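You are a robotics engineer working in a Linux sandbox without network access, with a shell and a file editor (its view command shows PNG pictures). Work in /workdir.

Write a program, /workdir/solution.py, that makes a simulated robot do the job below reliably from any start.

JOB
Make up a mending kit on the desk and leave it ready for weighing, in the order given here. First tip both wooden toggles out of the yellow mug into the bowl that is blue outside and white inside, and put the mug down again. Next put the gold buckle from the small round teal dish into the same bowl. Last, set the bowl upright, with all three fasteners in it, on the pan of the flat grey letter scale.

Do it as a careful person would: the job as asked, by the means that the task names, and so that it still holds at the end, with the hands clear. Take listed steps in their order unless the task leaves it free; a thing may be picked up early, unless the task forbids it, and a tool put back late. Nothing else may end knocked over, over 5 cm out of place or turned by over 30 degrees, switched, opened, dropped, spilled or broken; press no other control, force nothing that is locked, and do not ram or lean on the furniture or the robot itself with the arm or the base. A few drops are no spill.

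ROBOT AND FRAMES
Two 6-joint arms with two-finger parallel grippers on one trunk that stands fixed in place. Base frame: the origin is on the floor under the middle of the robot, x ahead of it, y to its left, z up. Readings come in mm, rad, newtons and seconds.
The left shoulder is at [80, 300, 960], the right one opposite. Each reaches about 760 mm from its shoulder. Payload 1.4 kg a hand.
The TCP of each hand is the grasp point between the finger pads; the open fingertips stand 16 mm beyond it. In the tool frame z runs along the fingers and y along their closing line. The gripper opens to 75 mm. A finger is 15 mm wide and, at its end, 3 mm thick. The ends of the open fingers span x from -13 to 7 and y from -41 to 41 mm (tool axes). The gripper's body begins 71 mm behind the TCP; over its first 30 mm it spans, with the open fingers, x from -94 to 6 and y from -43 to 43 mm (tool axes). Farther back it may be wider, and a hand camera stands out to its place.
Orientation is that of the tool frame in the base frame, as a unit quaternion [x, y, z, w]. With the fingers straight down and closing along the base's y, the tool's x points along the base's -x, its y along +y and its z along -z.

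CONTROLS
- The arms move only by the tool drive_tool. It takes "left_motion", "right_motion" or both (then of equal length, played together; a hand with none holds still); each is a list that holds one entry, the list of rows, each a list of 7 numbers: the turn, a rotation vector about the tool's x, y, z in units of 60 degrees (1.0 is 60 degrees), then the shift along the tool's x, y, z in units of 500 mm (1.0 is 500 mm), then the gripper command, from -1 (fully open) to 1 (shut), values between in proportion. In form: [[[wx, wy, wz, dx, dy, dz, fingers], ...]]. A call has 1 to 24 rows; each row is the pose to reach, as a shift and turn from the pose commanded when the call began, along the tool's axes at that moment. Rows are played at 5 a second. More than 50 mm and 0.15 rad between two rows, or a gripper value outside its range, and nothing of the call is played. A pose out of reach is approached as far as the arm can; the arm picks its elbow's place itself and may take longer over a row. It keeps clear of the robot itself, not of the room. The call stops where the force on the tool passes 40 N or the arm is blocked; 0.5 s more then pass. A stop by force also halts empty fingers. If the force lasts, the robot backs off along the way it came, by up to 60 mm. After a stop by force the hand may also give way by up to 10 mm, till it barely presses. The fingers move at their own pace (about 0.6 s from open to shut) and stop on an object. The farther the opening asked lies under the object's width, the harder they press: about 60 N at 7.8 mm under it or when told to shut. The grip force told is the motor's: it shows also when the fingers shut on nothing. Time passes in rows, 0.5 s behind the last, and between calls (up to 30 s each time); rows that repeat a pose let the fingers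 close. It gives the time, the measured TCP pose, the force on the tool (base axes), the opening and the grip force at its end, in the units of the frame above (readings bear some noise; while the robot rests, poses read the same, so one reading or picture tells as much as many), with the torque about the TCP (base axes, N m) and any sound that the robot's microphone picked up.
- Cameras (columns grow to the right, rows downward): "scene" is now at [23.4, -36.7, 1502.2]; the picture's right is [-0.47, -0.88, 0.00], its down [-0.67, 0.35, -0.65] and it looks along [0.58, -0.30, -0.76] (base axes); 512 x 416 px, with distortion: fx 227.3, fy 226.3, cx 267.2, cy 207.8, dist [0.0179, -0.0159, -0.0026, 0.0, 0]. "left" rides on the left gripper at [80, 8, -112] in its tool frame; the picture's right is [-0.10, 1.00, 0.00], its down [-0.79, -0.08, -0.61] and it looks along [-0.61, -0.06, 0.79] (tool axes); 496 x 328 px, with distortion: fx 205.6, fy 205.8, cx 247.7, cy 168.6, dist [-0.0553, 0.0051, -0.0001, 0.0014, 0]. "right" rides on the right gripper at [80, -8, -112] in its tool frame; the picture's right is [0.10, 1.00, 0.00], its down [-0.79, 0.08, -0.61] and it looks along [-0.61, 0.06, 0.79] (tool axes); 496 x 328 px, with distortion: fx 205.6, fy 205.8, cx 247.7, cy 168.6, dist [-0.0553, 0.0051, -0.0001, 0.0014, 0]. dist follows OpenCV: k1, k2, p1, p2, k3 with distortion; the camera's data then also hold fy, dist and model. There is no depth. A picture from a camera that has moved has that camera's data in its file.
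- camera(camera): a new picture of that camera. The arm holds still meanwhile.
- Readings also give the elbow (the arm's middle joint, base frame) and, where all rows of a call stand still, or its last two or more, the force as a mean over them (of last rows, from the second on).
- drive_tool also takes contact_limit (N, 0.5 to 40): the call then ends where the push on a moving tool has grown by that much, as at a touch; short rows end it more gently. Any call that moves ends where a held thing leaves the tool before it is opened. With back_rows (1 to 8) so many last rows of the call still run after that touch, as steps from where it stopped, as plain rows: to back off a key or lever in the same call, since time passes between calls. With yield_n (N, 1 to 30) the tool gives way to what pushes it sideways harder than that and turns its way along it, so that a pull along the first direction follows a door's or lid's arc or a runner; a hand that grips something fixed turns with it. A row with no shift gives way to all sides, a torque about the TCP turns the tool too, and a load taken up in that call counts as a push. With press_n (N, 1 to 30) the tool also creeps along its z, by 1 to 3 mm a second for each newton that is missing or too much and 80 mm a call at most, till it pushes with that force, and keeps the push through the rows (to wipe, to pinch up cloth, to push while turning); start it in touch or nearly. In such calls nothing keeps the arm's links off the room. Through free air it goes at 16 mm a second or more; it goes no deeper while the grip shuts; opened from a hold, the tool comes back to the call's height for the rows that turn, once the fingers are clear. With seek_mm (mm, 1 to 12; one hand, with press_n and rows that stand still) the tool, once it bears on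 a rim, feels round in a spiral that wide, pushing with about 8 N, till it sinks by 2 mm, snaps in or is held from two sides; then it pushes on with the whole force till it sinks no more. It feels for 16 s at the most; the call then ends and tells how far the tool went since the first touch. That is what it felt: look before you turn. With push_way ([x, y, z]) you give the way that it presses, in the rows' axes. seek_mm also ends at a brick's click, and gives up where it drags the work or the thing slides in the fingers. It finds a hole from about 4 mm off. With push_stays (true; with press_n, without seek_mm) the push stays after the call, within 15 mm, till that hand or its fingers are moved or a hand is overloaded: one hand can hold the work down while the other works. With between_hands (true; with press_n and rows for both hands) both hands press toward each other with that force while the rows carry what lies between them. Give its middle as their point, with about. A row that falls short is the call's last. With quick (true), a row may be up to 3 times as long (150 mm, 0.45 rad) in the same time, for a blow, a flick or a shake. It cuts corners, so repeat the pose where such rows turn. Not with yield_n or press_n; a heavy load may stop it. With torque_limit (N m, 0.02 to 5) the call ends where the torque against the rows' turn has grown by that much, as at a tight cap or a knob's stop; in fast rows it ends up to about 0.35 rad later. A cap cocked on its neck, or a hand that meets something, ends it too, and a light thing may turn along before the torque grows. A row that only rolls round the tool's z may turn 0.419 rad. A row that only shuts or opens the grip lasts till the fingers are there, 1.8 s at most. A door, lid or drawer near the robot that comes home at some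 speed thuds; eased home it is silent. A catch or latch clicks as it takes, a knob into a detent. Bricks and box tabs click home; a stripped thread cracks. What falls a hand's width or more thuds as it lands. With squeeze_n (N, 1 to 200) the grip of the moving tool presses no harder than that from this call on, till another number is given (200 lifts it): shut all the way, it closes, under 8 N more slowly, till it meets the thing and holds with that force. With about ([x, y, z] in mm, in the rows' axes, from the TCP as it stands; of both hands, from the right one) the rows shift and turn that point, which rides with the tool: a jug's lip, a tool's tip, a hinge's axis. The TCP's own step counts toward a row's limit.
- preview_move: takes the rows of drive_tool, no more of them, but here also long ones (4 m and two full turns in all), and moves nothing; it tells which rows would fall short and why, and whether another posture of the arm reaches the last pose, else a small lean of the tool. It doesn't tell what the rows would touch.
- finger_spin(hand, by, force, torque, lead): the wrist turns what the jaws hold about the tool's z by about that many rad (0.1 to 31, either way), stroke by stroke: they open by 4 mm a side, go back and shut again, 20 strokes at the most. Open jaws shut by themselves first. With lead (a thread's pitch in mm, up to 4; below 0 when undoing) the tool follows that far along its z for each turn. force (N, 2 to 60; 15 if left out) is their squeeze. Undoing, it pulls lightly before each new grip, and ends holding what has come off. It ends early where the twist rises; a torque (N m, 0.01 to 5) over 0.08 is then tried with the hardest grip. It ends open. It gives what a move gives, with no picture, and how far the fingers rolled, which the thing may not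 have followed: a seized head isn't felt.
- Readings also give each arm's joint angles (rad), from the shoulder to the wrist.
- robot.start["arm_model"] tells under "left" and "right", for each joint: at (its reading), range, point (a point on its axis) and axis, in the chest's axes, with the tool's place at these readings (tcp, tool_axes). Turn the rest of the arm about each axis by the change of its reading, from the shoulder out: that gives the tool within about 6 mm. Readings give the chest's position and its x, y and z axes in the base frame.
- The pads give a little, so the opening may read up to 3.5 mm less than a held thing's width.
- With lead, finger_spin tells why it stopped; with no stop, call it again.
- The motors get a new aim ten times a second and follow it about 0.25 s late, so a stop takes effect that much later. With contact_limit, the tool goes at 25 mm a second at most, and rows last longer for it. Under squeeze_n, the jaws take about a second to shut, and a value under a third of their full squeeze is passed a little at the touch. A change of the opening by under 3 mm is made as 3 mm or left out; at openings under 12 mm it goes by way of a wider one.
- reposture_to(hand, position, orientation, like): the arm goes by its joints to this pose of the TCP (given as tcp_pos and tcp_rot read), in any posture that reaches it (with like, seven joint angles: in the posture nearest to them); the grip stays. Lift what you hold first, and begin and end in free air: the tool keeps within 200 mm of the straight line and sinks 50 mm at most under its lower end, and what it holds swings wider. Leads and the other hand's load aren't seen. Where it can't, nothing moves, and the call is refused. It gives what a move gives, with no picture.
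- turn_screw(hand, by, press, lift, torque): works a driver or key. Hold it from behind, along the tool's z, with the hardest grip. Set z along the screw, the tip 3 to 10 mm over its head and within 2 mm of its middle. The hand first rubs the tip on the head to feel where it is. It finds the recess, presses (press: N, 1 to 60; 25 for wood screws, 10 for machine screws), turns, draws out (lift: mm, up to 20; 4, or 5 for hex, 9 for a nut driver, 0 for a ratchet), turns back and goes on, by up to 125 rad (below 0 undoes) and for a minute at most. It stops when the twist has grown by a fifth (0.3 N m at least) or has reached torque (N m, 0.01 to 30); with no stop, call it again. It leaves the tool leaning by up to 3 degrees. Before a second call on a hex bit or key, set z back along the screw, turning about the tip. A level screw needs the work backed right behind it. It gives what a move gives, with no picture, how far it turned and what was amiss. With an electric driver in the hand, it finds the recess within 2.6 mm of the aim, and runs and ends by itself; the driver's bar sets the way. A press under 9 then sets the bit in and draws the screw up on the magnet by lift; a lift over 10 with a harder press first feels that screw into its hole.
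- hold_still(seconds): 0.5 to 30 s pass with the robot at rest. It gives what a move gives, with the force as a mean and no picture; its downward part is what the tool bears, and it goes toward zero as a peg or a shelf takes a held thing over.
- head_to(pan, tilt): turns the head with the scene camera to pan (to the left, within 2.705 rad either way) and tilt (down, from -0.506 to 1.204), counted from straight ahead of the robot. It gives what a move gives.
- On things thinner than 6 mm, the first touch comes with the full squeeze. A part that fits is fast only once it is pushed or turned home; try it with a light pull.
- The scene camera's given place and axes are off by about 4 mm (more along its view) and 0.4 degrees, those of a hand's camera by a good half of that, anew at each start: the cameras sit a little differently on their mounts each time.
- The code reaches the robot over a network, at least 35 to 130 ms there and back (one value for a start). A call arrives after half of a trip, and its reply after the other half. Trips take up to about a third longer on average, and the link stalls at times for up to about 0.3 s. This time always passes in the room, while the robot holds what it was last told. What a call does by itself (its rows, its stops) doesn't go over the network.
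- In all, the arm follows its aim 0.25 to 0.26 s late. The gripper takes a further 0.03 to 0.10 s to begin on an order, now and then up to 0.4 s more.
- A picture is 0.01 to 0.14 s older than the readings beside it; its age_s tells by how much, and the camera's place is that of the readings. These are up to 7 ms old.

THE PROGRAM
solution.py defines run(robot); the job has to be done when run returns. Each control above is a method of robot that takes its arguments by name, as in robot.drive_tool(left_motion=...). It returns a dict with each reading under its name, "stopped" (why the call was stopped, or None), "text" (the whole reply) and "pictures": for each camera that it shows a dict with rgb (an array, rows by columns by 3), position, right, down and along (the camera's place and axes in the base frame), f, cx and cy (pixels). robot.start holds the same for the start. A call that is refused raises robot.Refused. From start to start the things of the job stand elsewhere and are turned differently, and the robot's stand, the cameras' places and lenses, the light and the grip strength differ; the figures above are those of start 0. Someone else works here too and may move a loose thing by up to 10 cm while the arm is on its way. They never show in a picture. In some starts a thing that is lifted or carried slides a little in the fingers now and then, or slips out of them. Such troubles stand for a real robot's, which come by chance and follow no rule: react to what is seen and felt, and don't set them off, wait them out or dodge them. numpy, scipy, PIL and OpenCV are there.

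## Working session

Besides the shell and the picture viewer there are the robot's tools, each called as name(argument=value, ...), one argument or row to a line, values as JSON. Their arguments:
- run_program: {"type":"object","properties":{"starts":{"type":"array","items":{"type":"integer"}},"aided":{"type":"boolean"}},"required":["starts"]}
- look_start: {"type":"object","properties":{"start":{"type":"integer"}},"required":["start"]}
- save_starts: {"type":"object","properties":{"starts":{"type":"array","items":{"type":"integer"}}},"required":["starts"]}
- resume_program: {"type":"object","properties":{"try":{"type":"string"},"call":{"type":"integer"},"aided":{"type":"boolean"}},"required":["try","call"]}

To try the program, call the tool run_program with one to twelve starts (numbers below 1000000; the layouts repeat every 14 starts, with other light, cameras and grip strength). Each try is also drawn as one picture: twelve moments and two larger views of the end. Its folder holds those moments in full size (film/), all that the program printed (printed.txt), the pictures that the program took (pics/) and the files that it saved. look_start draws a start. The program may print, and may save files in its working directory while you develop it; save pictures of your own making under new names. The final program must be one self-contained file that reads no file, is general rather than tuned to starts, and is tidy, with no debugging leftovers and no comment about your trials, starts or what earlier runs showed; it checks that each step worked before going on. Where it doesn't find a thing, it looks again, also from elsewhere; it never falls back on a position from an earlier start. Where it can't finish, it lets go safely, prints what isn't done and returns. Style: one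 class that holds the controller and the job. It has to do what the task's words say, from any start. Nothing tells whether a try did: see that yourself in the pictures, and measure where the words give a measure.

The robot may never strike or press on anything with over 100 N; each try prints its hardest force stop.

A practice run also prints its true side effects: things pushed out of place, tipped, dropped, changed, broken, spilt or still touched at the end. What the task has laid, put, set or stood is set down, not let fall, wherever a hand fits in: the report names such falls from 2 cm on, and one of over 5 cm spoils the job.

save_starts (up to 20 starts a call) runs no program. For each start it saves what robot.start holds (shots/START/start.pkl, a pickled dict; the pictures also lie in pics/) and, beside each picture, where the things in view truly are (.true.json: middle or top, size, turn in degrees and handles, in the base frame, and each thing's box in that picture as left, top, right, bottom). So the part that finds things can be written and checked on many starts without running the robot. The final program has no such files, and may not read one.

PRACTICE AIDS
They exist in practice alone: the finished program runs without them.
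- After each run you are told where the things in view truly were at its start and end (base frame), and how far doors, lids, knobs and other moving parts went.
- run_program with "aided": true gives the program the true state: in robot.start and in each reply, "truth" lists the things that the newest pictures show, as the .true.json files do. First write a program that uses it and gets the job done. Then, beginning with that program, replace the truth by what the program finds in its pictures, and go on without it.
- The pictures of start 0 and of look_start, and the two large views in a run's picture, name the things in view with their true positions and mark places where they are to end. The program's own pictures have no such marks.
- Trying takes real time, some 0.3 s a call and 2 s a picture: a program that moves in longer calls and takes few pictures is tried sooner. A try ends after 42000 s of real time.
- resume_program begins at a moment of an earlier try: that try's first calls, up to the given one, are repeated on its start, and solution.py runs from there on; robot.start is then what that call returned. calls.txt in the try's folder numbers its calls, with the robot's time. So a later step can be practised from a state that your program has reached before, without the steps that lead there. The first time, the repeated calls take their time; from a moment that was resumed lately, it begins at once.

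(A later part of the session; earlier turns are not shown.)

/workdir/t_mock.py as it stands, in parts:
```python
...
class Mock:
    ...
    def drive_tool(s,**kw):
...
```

View /workdir/runs/017_start113/creep.png

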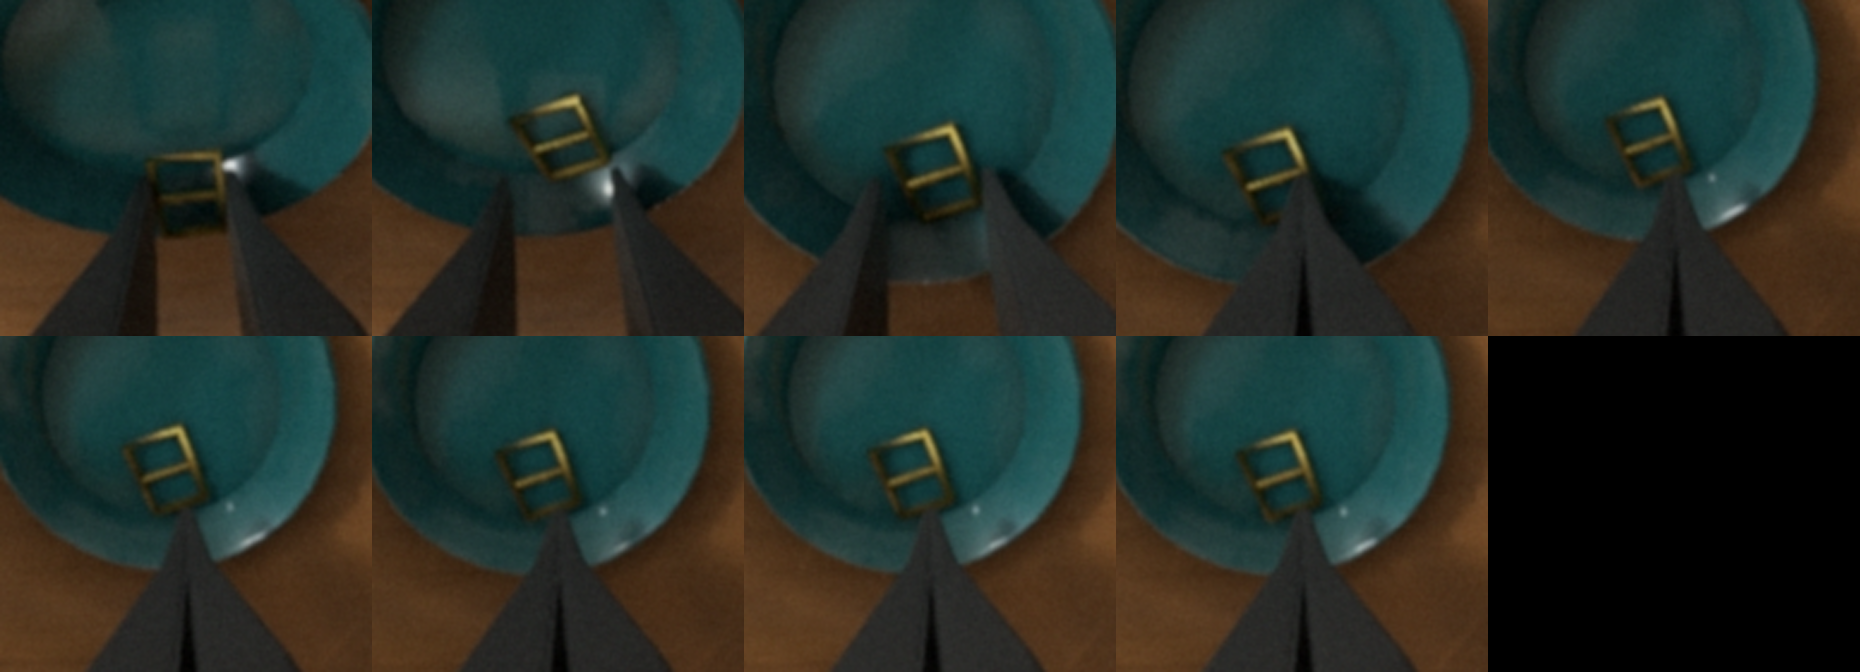

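```bash
cd /workdir
cat > mk_steps.py <<'E'
import sys,pickle,glob
run,a,b=sys.argv[1],int(sys.argv[2]),int(sys.argv[3])
L=pickle.load(open(glob.glob(f'/workdir/runs/{run}*/log.pkl')[0],'rb'))
calls=[kw for n,kw,r in L[a-1:b]]
open('solution.py','w').write(f'''
import numpy as np, cv2
from scipy.spatial.transform import Rotation as R
CALLS={calls!r}
def M(r):
    T=np.eye(4);T[:3,:3]=R.from_rotvec(np.array(r[:3])*np.pi/3).as_matrix();T[:3,3]=np.array(r[3:6])*500;return T
def run(robot):
    ims=[]
    for kw in CALLS:
        hand='left' if 'left_motion' in kw else 'right'
        rows=kw[hand+'_motion'][0];at=np.eye(4)
        for i in range(0,len(rows),2):
            p=robot.camera(camera=hand)['pictures'][hand]
            ims.append(cv2.resize(p['rgb'][60:250,150:345,::-1],None,fx=1.8,fy=1.8,interpolation=cv2.INTER_CUBIC))
            out=[]
            for r in rows[i:i+2]:
                D=np.linalg.solve(at,M(r));out.append([*map(float,R.from_matrix(D[:3,:3]).as_rotvec()*3/np.pi),*map(float,D[:3,3]/500),r[6]])
            at=M(r)
            r=robot.drive_tool(**{{hand+'_motion':[out]}})
            t={{x['name']:x for x in r['truth']}}.get('mug')
            print(i,r[hand+'_gripper_width'],t and R.from_quat(r[hand+'_tcp_rot']).inv().apply(np.array(t['centre'])-r[hand+'_tcp_pos']).round(),t and t['tilt'],r['stopped'])
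            if r['stopped']:break
        if r['stopped']:break
    ims=(ims+[ims[0]*0]*10)[:10]
    cv2.imwrite('creep.png',np.vstack([np.hstack(ims[:5]),np.hstack(ims[5:])]))
''')
E
python3 mk_steps.py 012_start119 34 34
```

```text
(no output)
```

resume_program(
  try="012_start119",
  call=33,
  aided=true,
)

```text
start 119: the program ran to its end; ended at 56 s after 6 calls; force stops 0; side effects: none; picture: runs/018_start119/film.png
truly, at the start (base frame, mm): mug middle [656.0, -133.0, 807.0], turned -129.0 degrees; cereal bowl middle [461.0, 7.0, 794.0], turned -136.0 degrees; belt buckle middle [355.0, 131.0, 766.0], turned -129.0 degrees; letter scale pan top [735.0, 96.0, 778.0], turned -129.0 degrees; sewing speed dial middle [360.0, 403.0, 875.0], turned to 0.0 degrees (shut 0.0, open 70.0); sewing machine switch middle [376.0, 372.0, 795.0], turned to -0.0 degrees (shut 0.0, open 20.0); thread spool middle [345.0, 357.0, 787.0], turned -86.0 degrees; stitch selector middle [360.0, 403.0, 965.0], turned to 0.0 degrees (shut 0.0, open 70.0); handwheel middle [460.0, 418.0, 975.0], turned to -0.0 degrees (shut 0.0, open 360.0); empty bobbin middle [279.0, 403.0, 766.0], turned -129.0 degrees; trinket dish middle [355.0, 131.0, 771.0], turned -129.0 degrees; sewing machine middle [299.0, 548.0, 926.0], turned -39.0 degrees; letter scale tare button middle [619.0, 118.0, 779.0], slid to -0.0 (shut 0.0, open 2.0); stapler middle [721.0, 363.0, 776.0], turned -119.0 degrees; stapler arm middle [720.0, 362.0, 801.0], turned to -0.0 degrees (shut 0.0, open 9.0); bobbin cover middle [149.0, 576.0, 830.0], slid to 0.0 (shut 0.0, open 28.0)
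truly, at the end (base frame, mm): mug middle [638.0, -148.0, 807.0], turned -119.0 degrees; cereal bowl middle [461.0, 7.0, 794.0], turned -136.0 degrees; belt buckle middle [355.0, 131.0, 766.0], turned -129.0 degrees; letter scale pan top [735.0, 96.0, 778.0], turned -129.0 degrees; sewing machine switch middle [376.0, 372.0, 795.0], turned to -0.0 degrees (shut 0.0, open 20.0); thread spool middle [345.0, 357.0, 787.0], turned -86.0 degrees; sewing speed dial middle [360.0, 403.0, 875.0], turned to 0.0 degrees (shut 0.0, open 70.0); trinket dish middle [355.0, 131.0, 771.0], turned -129.0 degrees; handwheel middle [460.0, 418.0, 975.0], turned to -0.0 degrees (shut 0.0, open 360.0); empty bobbin middle [279.0, 403.0, 766.0], turned -129.0 degrees; sewing machine middle [299.0, 548.0, 926.0], turned -39.0 degrees; letter scale tare button middle [619.0, 118.0, 779.0], slid to -0.0 (shut 0.0, open 2.0); letter scale middle [721.0, 107.0, 769.0], turned -129.0 degrees; charger contact 1 middle [919.0, -8.0, 790.0], slid to -0.0 (shut 0.0, open 4.0); battery charger middle [927.0, -52.0, 776.0], turned -39.0 degrees; charger contact 2 middle [937.0, -22.0, 790.0], slid to -0.0 (shut 0.0, open 4.0)
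truly, parts that move: sewing speed dial turns from 0 (shut) to 70 (open) degrees: 0 at the start, 0 to 0 on the way, 0 at the end; sewing machine switch turns from 0 (shut) to 20 (open) degrees: -0 at the start, -0 to -0 on the way, -0 at the end; stitch selector turns from 0 (shut) to 70 (open) degrees: 0 at the start, 0 to 0 on the way, 0 at the end; handwheel turns from 0 (shut) to 360 (open) degrees: -0 at the start, -0 to -0 on the way, -0 at the end; letter scale tare button slides from 0 (shut) to 2 (open) mm: -0 at the start, -0 to -0 on the way, -0 at the end; stapler arm turns from 0 (shut) to 9 (open) degrees: -0 at the start, -0 to -0 on the way, -0 at the end; bobbin cover slides from 0 (shut) to 28 (open) mm: 0 at the start, 0 to 0 on the way, 0 at the end; charger contact 1 slides from 0 (shut) to 4 (open) mm: -0 at the start, -0 to -0 on the way, -0 at the end
0 13.9 [22. -3. 68.] 7 None
2 14.7 [37.  5. 70.] 26 None
4 0.0 [98. 25. 69.] 0 stopped in row 1 (right hand): the held thing left the tool; the commanded pose is now the measured one
```

View /workdir/runs/018_start119/creep.png

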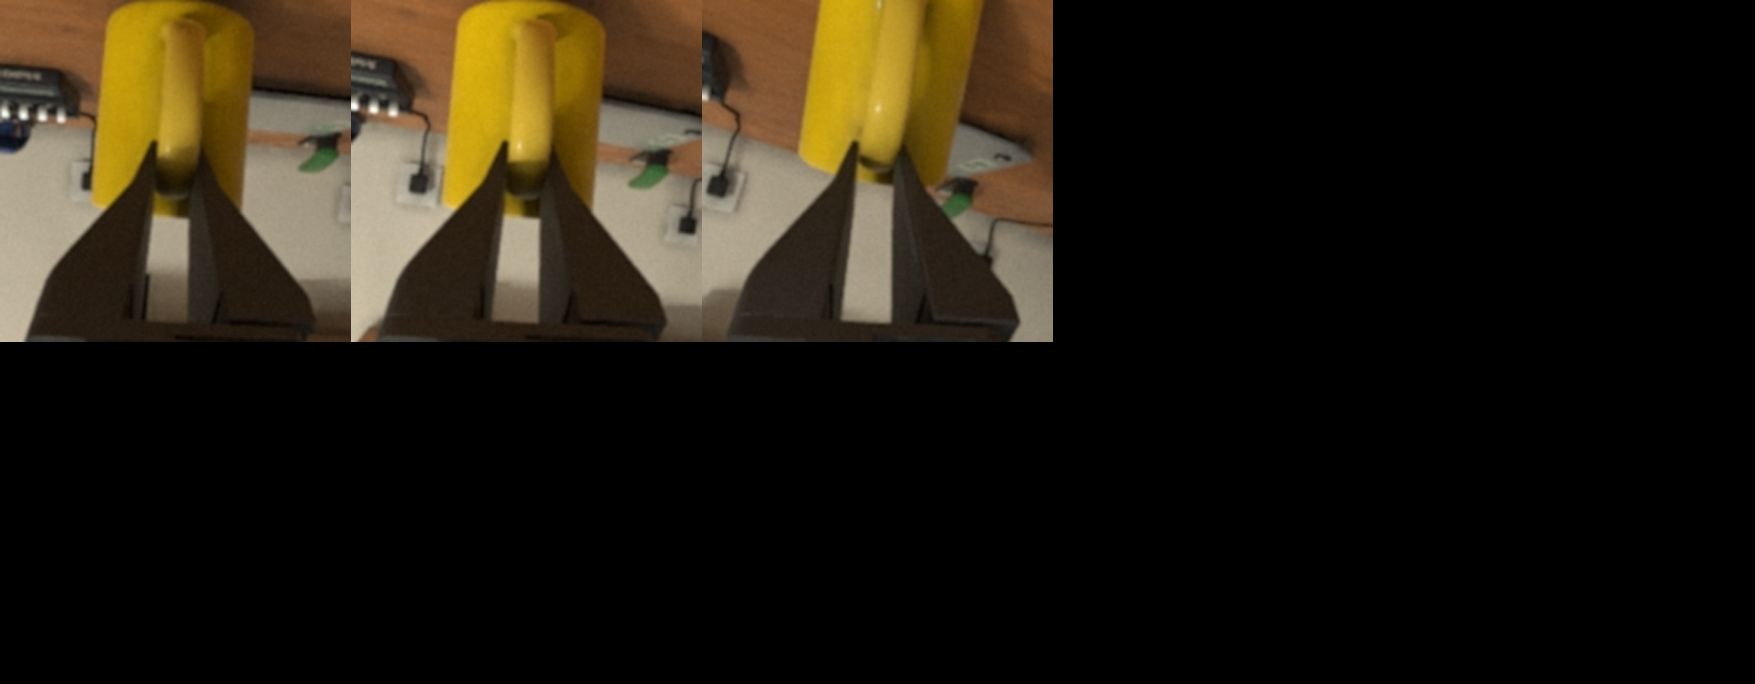

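```bash
cd /workdir && cat build.sh && wc -l src/*.py && cat src/a_head.py src/b_motion.py
```

```text
#!/bin/bash
cd /workdir; cat src/a_head.py src/b_motion.py src/c_see.py src/d_plan.py src/e_job.py > solution.py
[ "$1" = dev ] && cat dev/tail.py >> solution.py
python3 -c "import ast;ast.parse(open('/workdir/solution.py').read())" && wc -l solution.py
  280 src/a_head.py
  120 src/b_motion.py
  366 src/c_see.py
  173 src/d_plan.py
  280 src/e_job.py
 1219 total
"""Make up a mending kit: toggles and buckle into the bowl, the bowl onto the scale.

Lengths are in mm and angles in rad. Poses are 4 x 4 matrices in the base frame. The frame of
a thing has its origin under the thing's middle and z upward; the mug's x points to its handle.
"""
import cv2
import numpy as np
from scipy.spatial.transform import Rotation

rad = np.radians
HANDS = ('left', 'right')

# The arms. Joints are counted as on the right arm, the wrist's swing from its middle.
ARM_BASE = {'left': np.array([60., 300., 960.]), 'right': np.array([60., -300., 960.])}
JOINT_AXES = (2, 1, 1, 1, 0, 2)
LINKS = np.array([[20., 0, 0], [0, 0, 264], [-60, 0, 245], [0, 0, 74], [0, 0, 0],
                  [43.9, 0, 166.2]])
JOINT_LOW = np.array([-2.5, -1.535, 0.42, -1.535, -1.535, -2.059])
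JOINT_HIGH = np.array([2.5, 2.059, 3.054, 1.535, 1.535, 2.059])
STIFFNESS = np.array([80e3, 80e3, 80e3, 10e3, 10e3, 10e3])      # N mm per rad
FRICTION_PLAY = rad([0.18, 0.5, 0.4, 0.45, 0.25, 0.3])
OFFSET_SPREAD = rad([1.3, 1.1, 1.3, 2.5, 2.2, 3.5])             # of true against read angles
FULL_OPENING, WORK_OPENING = 75., 46.
FINGER_TIP = 16.
HAND_CAMERA = np.array([80., 0., -112.])
HAND_BALLS = np.array([(x, y, -86, 16) for x in (-9, -44, -79) for y in (-38, 0, 38)]
                      + [(-44, 0, -125, 36), (-44, 0, -166, 42), (80, 0, -112, 26),
                         (40, 0, -108, 14)], float)              # x, y, z, radius in tool axes
FINGER_BALLS = np.array([(-3., 4, 9, 7), (-3, 6, -15, 9), (-22, 6, -15, 9), (-3, 10, -45, 10),
                         (-50, 10, -45, 10)])                   # y counted from the pad
PLATE_FRONT, PLATE_TOP = 165., 835.                             # the plate that bears the arms
BASE_RADIUS, BASE_TOP = 60., 1010.

# The things.
DESK = 760.
RIMS = {'mug': (37.8, 95.), 'bowl': (74., 68.), 'dish': (54., 22.)}     # radius, height
MUG_RADIUS, MUG_HEIGHT = 39., 95.
HANDLE = np.array([(40., 70), (52, 80), (63, 74), (71, 55), (66, 35), (54, 20), (40, 14)])
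BOWL_WALL = np.array([(30., 0), (48, 16), (61, 31), (70, 50), (75, 68)])
BOWL_FLOOR, DISH_FLOOR = 7., 4.
BUCKLE_SIZE = (32., 24.)
TOGGLE_SIZE = (34., 11.)
SCALE_SIZE, SCALE_HEIGHT, PAN_SHIFT = (220., 170.), 18., 18.
WEIGHTS = {'mug': (3.2, 45.), 'bowl': (3., 30.), 'buckle': (0., 2.)}    # N, height of its centre
BOWL_GRIP, BOWL_SLOPE = (69., 0., 52.), rad(20)     # a point in the bowl's wall, the wall's slope
TILTS = rad(np.linspace(60, 134, 19))               # of the mug, on its way over the bowl
GRIP_WIDTHS = {'mug': (1.5, 30.), 'bowl': (1.5, 20.), 'buckle': (2., 42.)}
IMPOSSIBLE = 100.                                   # the cost of a plan that cannot be followed

# Where the estimate keeps the error of each camera and the place of each round thing.
SLOTS = {'scene': np.arange(0, 6), 'left': np.arange(6, 12), 'right': np.arange(12, 18),
         'mug': np.arange(18, 20), 'bowl': np.arange(20, 22), 'dish': np.arange(22, 24)}


def turn(axis, angle):
    """Poses that turn about the x, y or z axis (0, 1, 2), one for each angle."""
    angle = np.asarray(angle, float)
    result = np.tile(np.eye(4), angle.shape + (1, 1))
    i, j = (axis + 1) % 3, (axis + 2) % 3
    result[..., i, i] = result[..., j, j] = np.cos(angle)
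    result[..., j, i] = np.sin(angle)
    result[..., i, j] = -np.sin(angle)
    return result


def shift(x, y, z):
    """Poses that shift by x, y and z."""
    offset = np.stack(np.broadcast_arrays(x, y, z), -1)
    result = np.tile(np.eye(4), offset.shape[:-1] + (1, 1))
    result[..., :3, 3] = offset
    return result


def pose_from(rotation, position):
    result = shift(*position)
    result[:3, :3] = rotation.as_matrix()
    return result


def rotation_vector(pose):
    return Rotation.from_matrix(pose[:3, :3]).as_rotvec()


def fingers_down(bearing, lean):
    """The tool pointing down, leaning forward along a bearing, its camera behind it."""
    return turn(2, bearing) @ turn(1, np.pi - np.asarray(lean))


def way_in(tools):
    """For each grasp, the pose from which the tool goes into it, and the grasp itself."""
    return np.stack([shift(0, 0, 15) @ tools @ shift(0, 0, -50), tools], -3)


def way_down(tools, height):
    return np.stack([shift(0, 0, height) @ tools, tools], -3)


def cheapest(costs, choices):
    best = np.argmin(costs)
    return costs[best], choices[best]


def other_than(hand):
    return HANDS[hand == 'left']


def carried(pose, points):
    """Points given in a pose's frame, in the base frame."""
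    return points @ np.swapaxes(pose[..., :3, :3], -1, -2) + pose[..., None, :3, 3]


def ring(radius, height, count=24):
    angle = np.linspace(0, 2 * np.pi, count, endpoint=False)
    return np.stack([radius * np.cos(angle), radius * np.sin(angle), np.full(count, height)], 1)


def combinations(*choices):
    return [grid.ravel() for grid in np.meshgrid(*choices, indexing='ij')]


def bearing_of(vector):
    return np.arctan2(vector[..., 1], vector[..., 0])


def wrapped(angle):
    return (angle + np.pi) % (2 * np.pi) - np.pi


def ramp(value, zero, one):
    return np.clip((value - zero) / (one - zero), 0, 1)


def corner_distance(beside, above):
    """Distance from a solid, given how far points lie beside it and above it."""
    return (np.hypot(np.maximum(beside, 0), np.maximum(above, 0))
            + np.minimum(np.maximum(beside, above), 0))


def arm_frames(hand, joints):
    """The frames of the six joints and of the tool."""
    frames, frame = [], shift(*ARM_BASE[hand])
    for i, axis in enumerate(JOINT_AXES):
        frames.append(frame @ turn(axis, joints[..., i]))
        frame = frames[-1] @ shift(*LINKS[i])
    return frames + [frame]


def tool_at(hand, joints):
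    return arm_frames(hand, joints)[-1]


def joints_for(hand, tool):
    """Joint angles for tool poses; beyond its reach the elbow comes out under its limit."""
    x_axis, y_axis, z_axis = (tool[..., :3, i] for i in range(3))
    wrist = tool[..., :3, 3] - tool[..., :3, :3] @ LINKS[5] - ARM_BASE[hand]
    base = np.arctan2(wrist[..., 1], wrist[..., 0])
    cos, sin = np.cos(base), np.sin(base)
    swing = np.arcsin(np.clip(z_axis[..., 0] * sin - z_axis[..., 1] * cos, -1, 1))
    pitch = np.arctan2(z_axis[..., 0] * cos + z_axis[..., 1] * sin, z_axis[..., 2])
    out = np.hypot(wrist[..., 0], wrist[..., 1]) - LINKS[0, 0] - LINKS[3, 2] * np.sin(pitch)
    up = wrist[..., 2] - LINKS[3, 2] * np.cos(pitch)
    upper, fore = np.linalg.norm(LINKS[1:3], axis=1)
    bend = np.arccos(np.clip((out ** 2 + up ** 2 - upper ** 2 - fore ** 2) / (2 * upper * fore),
                             -1, 1))
    shoulder = np.arctan2(out, up) - np.arctan2(fore * np.sin(bend), upper + fore * np.cos(bend))
    elbow = bend - np.arctan2(LINKS[2, 0], LINKS[2, 2])
    swing_axis = np.stack([np.cos(pitch) * cos, np.cos(pitch) * sin, -np.sin(pitch)], -1)
    roll = np.arctan2(-(swing_axis * y_axis).sum(-1), (swing_axis * x_axis).sum(-1))
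    return np.stack([base, shoulder, elbow, wrapped(pitch - shoulder - elbow), swing, roll], -1)


def twist(hand, tools):
    """How far the wrist is swung and rolled at the end of each row of tool poses."""
    return np.linalg.norm(joints_for(hand, tools[:, -1])[:, 4:], axis=1)


def outline(name):
    """Points on the outside of a thing, in its own frame."""
    if name == 'mug':
        rings = [ring(MUG_RADIUS, z, 16) for z in np.linspace(0, MUG_HEIGHT, 4)]
        return np.vstack(rings + [np.insert(HANDLE[1:-1] + (5, 0), 1, 0, axis=1)])
    if name == 'bowl':
        return np.vstack([ring(radius, z, 20) for radius, z in BOWL_WALL])
    return ring(np.hypot(*BUCKLE_SIZE) / 2, 2, 8)


def tipping_poses(bowl, bearing, lip, least):
    """The mug tilting toward a bearing over the bowl. Its lip, at an angle from the handle,
    sinks with its wall just above the bowl's rim, down to a least height over that rim."""
    height = bowl[2, 3] + RIMS['bowl'][1] + np.maximum(16 + 50 / np.tan(TILTS), least)
    return (shift(bowl[0, 3], bowl[1, 3], height) @ turn(2, bearing) @ shift(-25, 0, 0)
            @ turn(1, TILTS) @ shift(-MUG_RADIUS, 0, -MUG_HEIGHT) @ turn(2, -lip))


def project(view, camera, points):
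    """Pixels of points in a picture taken from a camera pose; far off where there are none."""
    local = (np.asarray(points, float) - camera[:3, 3]) @ camera[:3, :3]
    depth = np.maximum(local[..., 2], 1.)
    x, y = local[..., 0] / depth, local[..., 1] / depth
    k1, k2, p1, p2, k3 = view.get('dist', np.zeros(5))
    r2 = np.minimum(x * x + y * y, 3.)
    gain = 1 + r2 * (k1 + r2 * (k2 + r2 * k3))
    x, y = (x * gain + 2 * p1 * x * y + p2 * (r2 + 2 * x * x) * (r2 < 3),
            y * gain + 2 * p2 * x * y + p1 * (r2 + 2 * y * y) * (r2 < 3))
    pixels = np.stack([view['cx'] + view['f'] * x, view['cy'] + view.get('fy', view['f']) * y], -1)
    return np.clip(pixels, -5000, 5000)


def sample(image, pixels):
    """An image's values at a two-dimensional array of pixels; zero outside of it."""
    return cv2.remap(image, pixels.astype(np.float32), None, cv2.INTER_LINEAR)


def paint(image, pixels, value):
    """Fill the convex hull of some pixels."""
    hull = cv2.convexHull(np.round(pixels * 16).astype(np.int32))
    cv2.fillConvexPoly(image, hull, value, shift=4)


def colour_layers(rgb):
    """How much each pixel belongs to each colour, with the cast judged from the wood in view."""
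    smooth = cv2.GaussianBlur(rgb.astype(np.float32), (0, 0), 0.7)
    red, blue = (np.log((smooth[..., i] + 6) / (smooth[..., 1] + 6)) for i in (0, 2))
    wood = (red > 0.25) & (red < 0.75) & (blue < -0.3) & (blue > -0.9)
    if wood.mean() > 0.05:
        red -= np.clip(np.median(red[wood]) - 0.43, -0.1, 0.1)
        blue -= np.clip(np.median(blue[wood]) + 0.54, -0.12, 0.12)
    return {
        'smooth': smooth,
        'light': np.log(smooth[..., 1] + 6),
        'plain': (ramp(red, 0.28, 0.17) * ramp(red, -0.22, -0.12)
                  * ramp(blue, -0.62, -0.42) * ramp(blue, 0.2, 0.08)),
        'yellow': (ramp(-blue - 1.3 * red, 0.15, 0.4) * ramp(red, -0.05, 0.05)
                   * ramp(blue, -0.45, -0.6)),
        'teal': ramp(red, -0.08, -0.22) * ramp(blue, -0.45, -0.3) * ramp(blue, 0.3, 0.15),
        'blue': ramp(blue, 0.12, 0.3),
        'wood': ramp(red, 0.17, 0.28) * ramp(-blue - 1.3 * red, 0.5, 0.25),
        'gold': np.clip(np.minimum(red, 0) - blue, -0.5, 1.5),
        'tinge': -blue - 1.3 * np.maximum(red, 0),
    }


def stencil(half, step, angle=0.):
    """Coordinates of a square grid, along and across a direction."""
    count = int(np.ceil(half / step))
    x, y = np.mgrid[-count:count + 1, -count:count + 1] * float(step)
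    return x * np.cos(angle) + y * np.sin(angle), y * np.cos(angle) - x * np.sin(angle)


def share(layer, free, shape, doubt=0.12):
    """At each place, the mean of a layer under a shape; lower where little of that is seen."""
    kernel = (shape / shape.sum()).astype(np.float32)
    total, seen = (cv2.filter2D(image, -1, kernel, borderType=cv2.BORDER_CONSTANT)
                   for image in (layer * free, free))
    return total / (seen + doubt) * (1 + doubt)


def peak(score):
    return np.unravel_index(np.argmax(score), score.shape)


class MendingKit:
    """The controller and the job. A step that goes wrong raises RuntimeError and is redone."""

    def __init__(self, robot):
        self.robot = robot
        self.reading = robot.start
        spread = np.concatenate([[4, 4, 6], [0.007] * 3, OFFSET_SPREAD, OFFSET_SPREAD, [1e3] * 6])
        self.estimate = np.zeros(len(spread))
        self.covariance = np.diag(spread ** 2)
        self.things = {}                # poses of the things as last seen or set down
        self.held = dict.fromkeys(HANDS)        # name of a held thing and its pose in the tool
        self.toggles = []               # their places, from the bowl's floor
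        self.sent = {hand: self.read_tool(hand) for hand in HANDS}
        self.aim = {hand: self.read_joints(hand) for hand in HANDS}
        self.home = dict(self.aim)
        self.opening = {hand: min(self.width(hand), FULL_OPENING) for hand in HANDS}
        self.play = {hand: np.zeros(6) for hand in HANDS}
        self.trim = {hand: np.zeros(6) for hand in HANDS}
        self.at_work = set()            # hands that have left their first place

    # ------------------------------------------------------------------ readings and motion

    def read_tool(self, hand):
        return pose_from(Rotation.from_quat(self.reading[hand + '_tcp_rot']),
                         self.reading[hand + '_tcp_pos'])

    def read_joints(self, hand):
        return joints_for(hand, self.read_tool(hand))

    def width(self, hand):
        return self.reading[hand + '_gripper_width']

    def offsets(self, hand):
        return self.estimate[SLOTS[hand]]

    def joints(self, hand):
        """The true joint angles, as far as the pictures have told them."""
        return self.read_joints(hand) + self.offsets(hand)

    def tool(self, hand):
        return tool_at(hand, self.joints(hand))

    def sag(self, hand, joints, load):
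        """How far the joints give way under a held thing."""
        if load is None:
            return np.zeros_like(joints)
        weight, height = WEIGHTS[load[0]]
        *frames, tool = arm_frames(hand, joints)
        centre = (tool @ load[1] @ shift(0, 0, height))[..., :3, 3]
        torques = [(np.cross(centre - frame[..., :3, 3], (0, 0, -weight))
                    * frame[..., :3, axis]).sum(-1) for frame, axis in zip(frames, JOINT_AXES)]
        return np.stack(torques, -1) / STIFFNESS

    def send(self, hand, commands, **options):
        """Play commanded joint angles as rows, one each and more where they lie far apart."""
        poses = [self.sent[hand]]
        for goal in tool_at(hand, np.clip(commands, JOINT_LOW - (0, 0, 0.08, 0, 0, 0), JOINT_HIGH)):
            start = poses[-1]
            step = np.linalg.solve(start, goal)
            spin, way = rotation_vector(step), step[:3, 3]
            count = int(max(np.linalg.norm(way) / 48, np.linalg.norm(spin) / 0.145)) + 1
            poses += [start @ pose_from(Rotation.from_rotvec(spin * part), way * part)
                      for part in np.arange(1, count + 1) / count]
        fingers = 1 - 2 * self.opening[hand] / FULL_OPENING
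        for batch in np.array_split(np.array(poses[1:]), (len(poses) + 18) // 20):
            rows = [[*map(float, rotation_vector(step) / rad(60)), *map(float, step[:3, 3] / 500),
                     float(fingers)] for step in np.linalg.solve(self.sent[hand], batch)]
            self.reading = self.robot.drive_tool(**{hand + '_motion': [rows]}, **options)
            self.sent[hand] = batch[-1]
            trouble = self.reading['stopped'] or next(
                (line for line in self.reading['text'].splitlines() if 'out of reach' in line), None)
            if trouble:
                self.take_up_stop(hand)
                raise RuntimeError(f'the {hand} arm stopped: {trouble}')

    def take_up_stop(self, hand):
        """Go on from where the arm has come to rest."""
        self.aim[hand] = self.read_joints(hand)
        self.play[hand], self.trim[hand] = np.zeros(6), np.zeros(6)
        self.sent[hand] = tool_at(hand, self.aim[hand]
                                  - self.sag(hand, self.aim[hand], self.held[hand]))

    def follow(self, hand, path, pause=1, bearing=1., **options):
        """Go through true joint angles, ahead of the friction and of the share of the load
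        that the hand is bearing."""
        path = np.vstack([path] + [path[-1]] * pause)
        sags = self.sag(hand, path, self.held[hand]) * bearing
        commands = []
        for joints, sag in zip(path - self.offsets(hand), sags):
            change = joints - self.aim[hand]
            self.play[hand] = np.clip(self.play[hand] + change / 2, -FRICTION_PLAY, FRICTION_PLAY)
            self.trim[hand] = self.trim[hand] * np.exp(-np.abs(change) / 0.3)
            self.aim[hand] = joints
            commands.append(joints - sag + self.play[hand] + self.trim[hand])
        self.send(hand, np.array(commands), **options)

    def aimed_tool(self, hand):
        return tool_at(hand, self.aim[hand] + self.offsets(hand))

    def slide(self, hand, goal, step=15., **options):
        """Move the tool along a straight line, by so many mm a row."""
        start = self.aimed_tool(hand)
        change = np.linalg.solve(start, goal)
        spin, way = rotation_vector(change), change[:3, 3]
        count = int(max(np.linalg.norm(way), 300 * np.linalg.norm(spin)) / step) + 1
        poses = np.array([start @ pose_from(Rotation.from_rotvec(spin * part), way * part)
                          for part in np.arange(1, count + 1) / count])
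        self.follow(hand, joints_for(hand, poses), **options)

    def lag(self, hand):
        """Where the tool is, counted from where it is aimed."""
        return (self.tool(hand) - self.aimed_tool(hand))[:3, 3]

    def settle(self, hand, tolerance=2.5):
        """Work off what is left between the aim and the readings: first the play that friction
        gives a joint, then, once the joint is free to follow, the rest."""
        for _ in range(4):
            if np.linalg.norm(self.lag(hand)) < tolerance:
                return
            left_over = self.aim[hand] - self.read_joints(hand)
            play = np.clip(self.play[hand] + 4 * left_over, -FRICTION_PLAY, FRICTION_PLAY)
            following = np.abs(play - self.play[hand]) < 0.4 * FRICTION_PLAY
            self.trim[hand] = np.clip(self.trim[hand] + 0.8 * left_over * following, -0.04, 0.04)
            self.play[hand] = play
            self.follow(hand, [self.aim[hand] + self.offsets(hand)])

    def touch_down(self, hand):
        """Go down till the fingertips bear on something, as the tool's lag tells."""
        for _ in range(5):
            missing = 11 - self.lag(hand)[2]
            if missing < 2:
                return
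            self.slide(hand, shift(0, 0, -min(missing, 9)) @ self.aimed_tool(hand), step=4)
        raise RuntimeError(f'the {hand} hand feels nothing under its fingers')

    def fingers(self, hand, opening, pause=3, **options):
        """Open or shut the gripper where it is."""
        self.opening[hand] = opening
        self.send(hand, np.tile(joints_for(hand, self.sent[hand]), (pause, 1)), **options)
```

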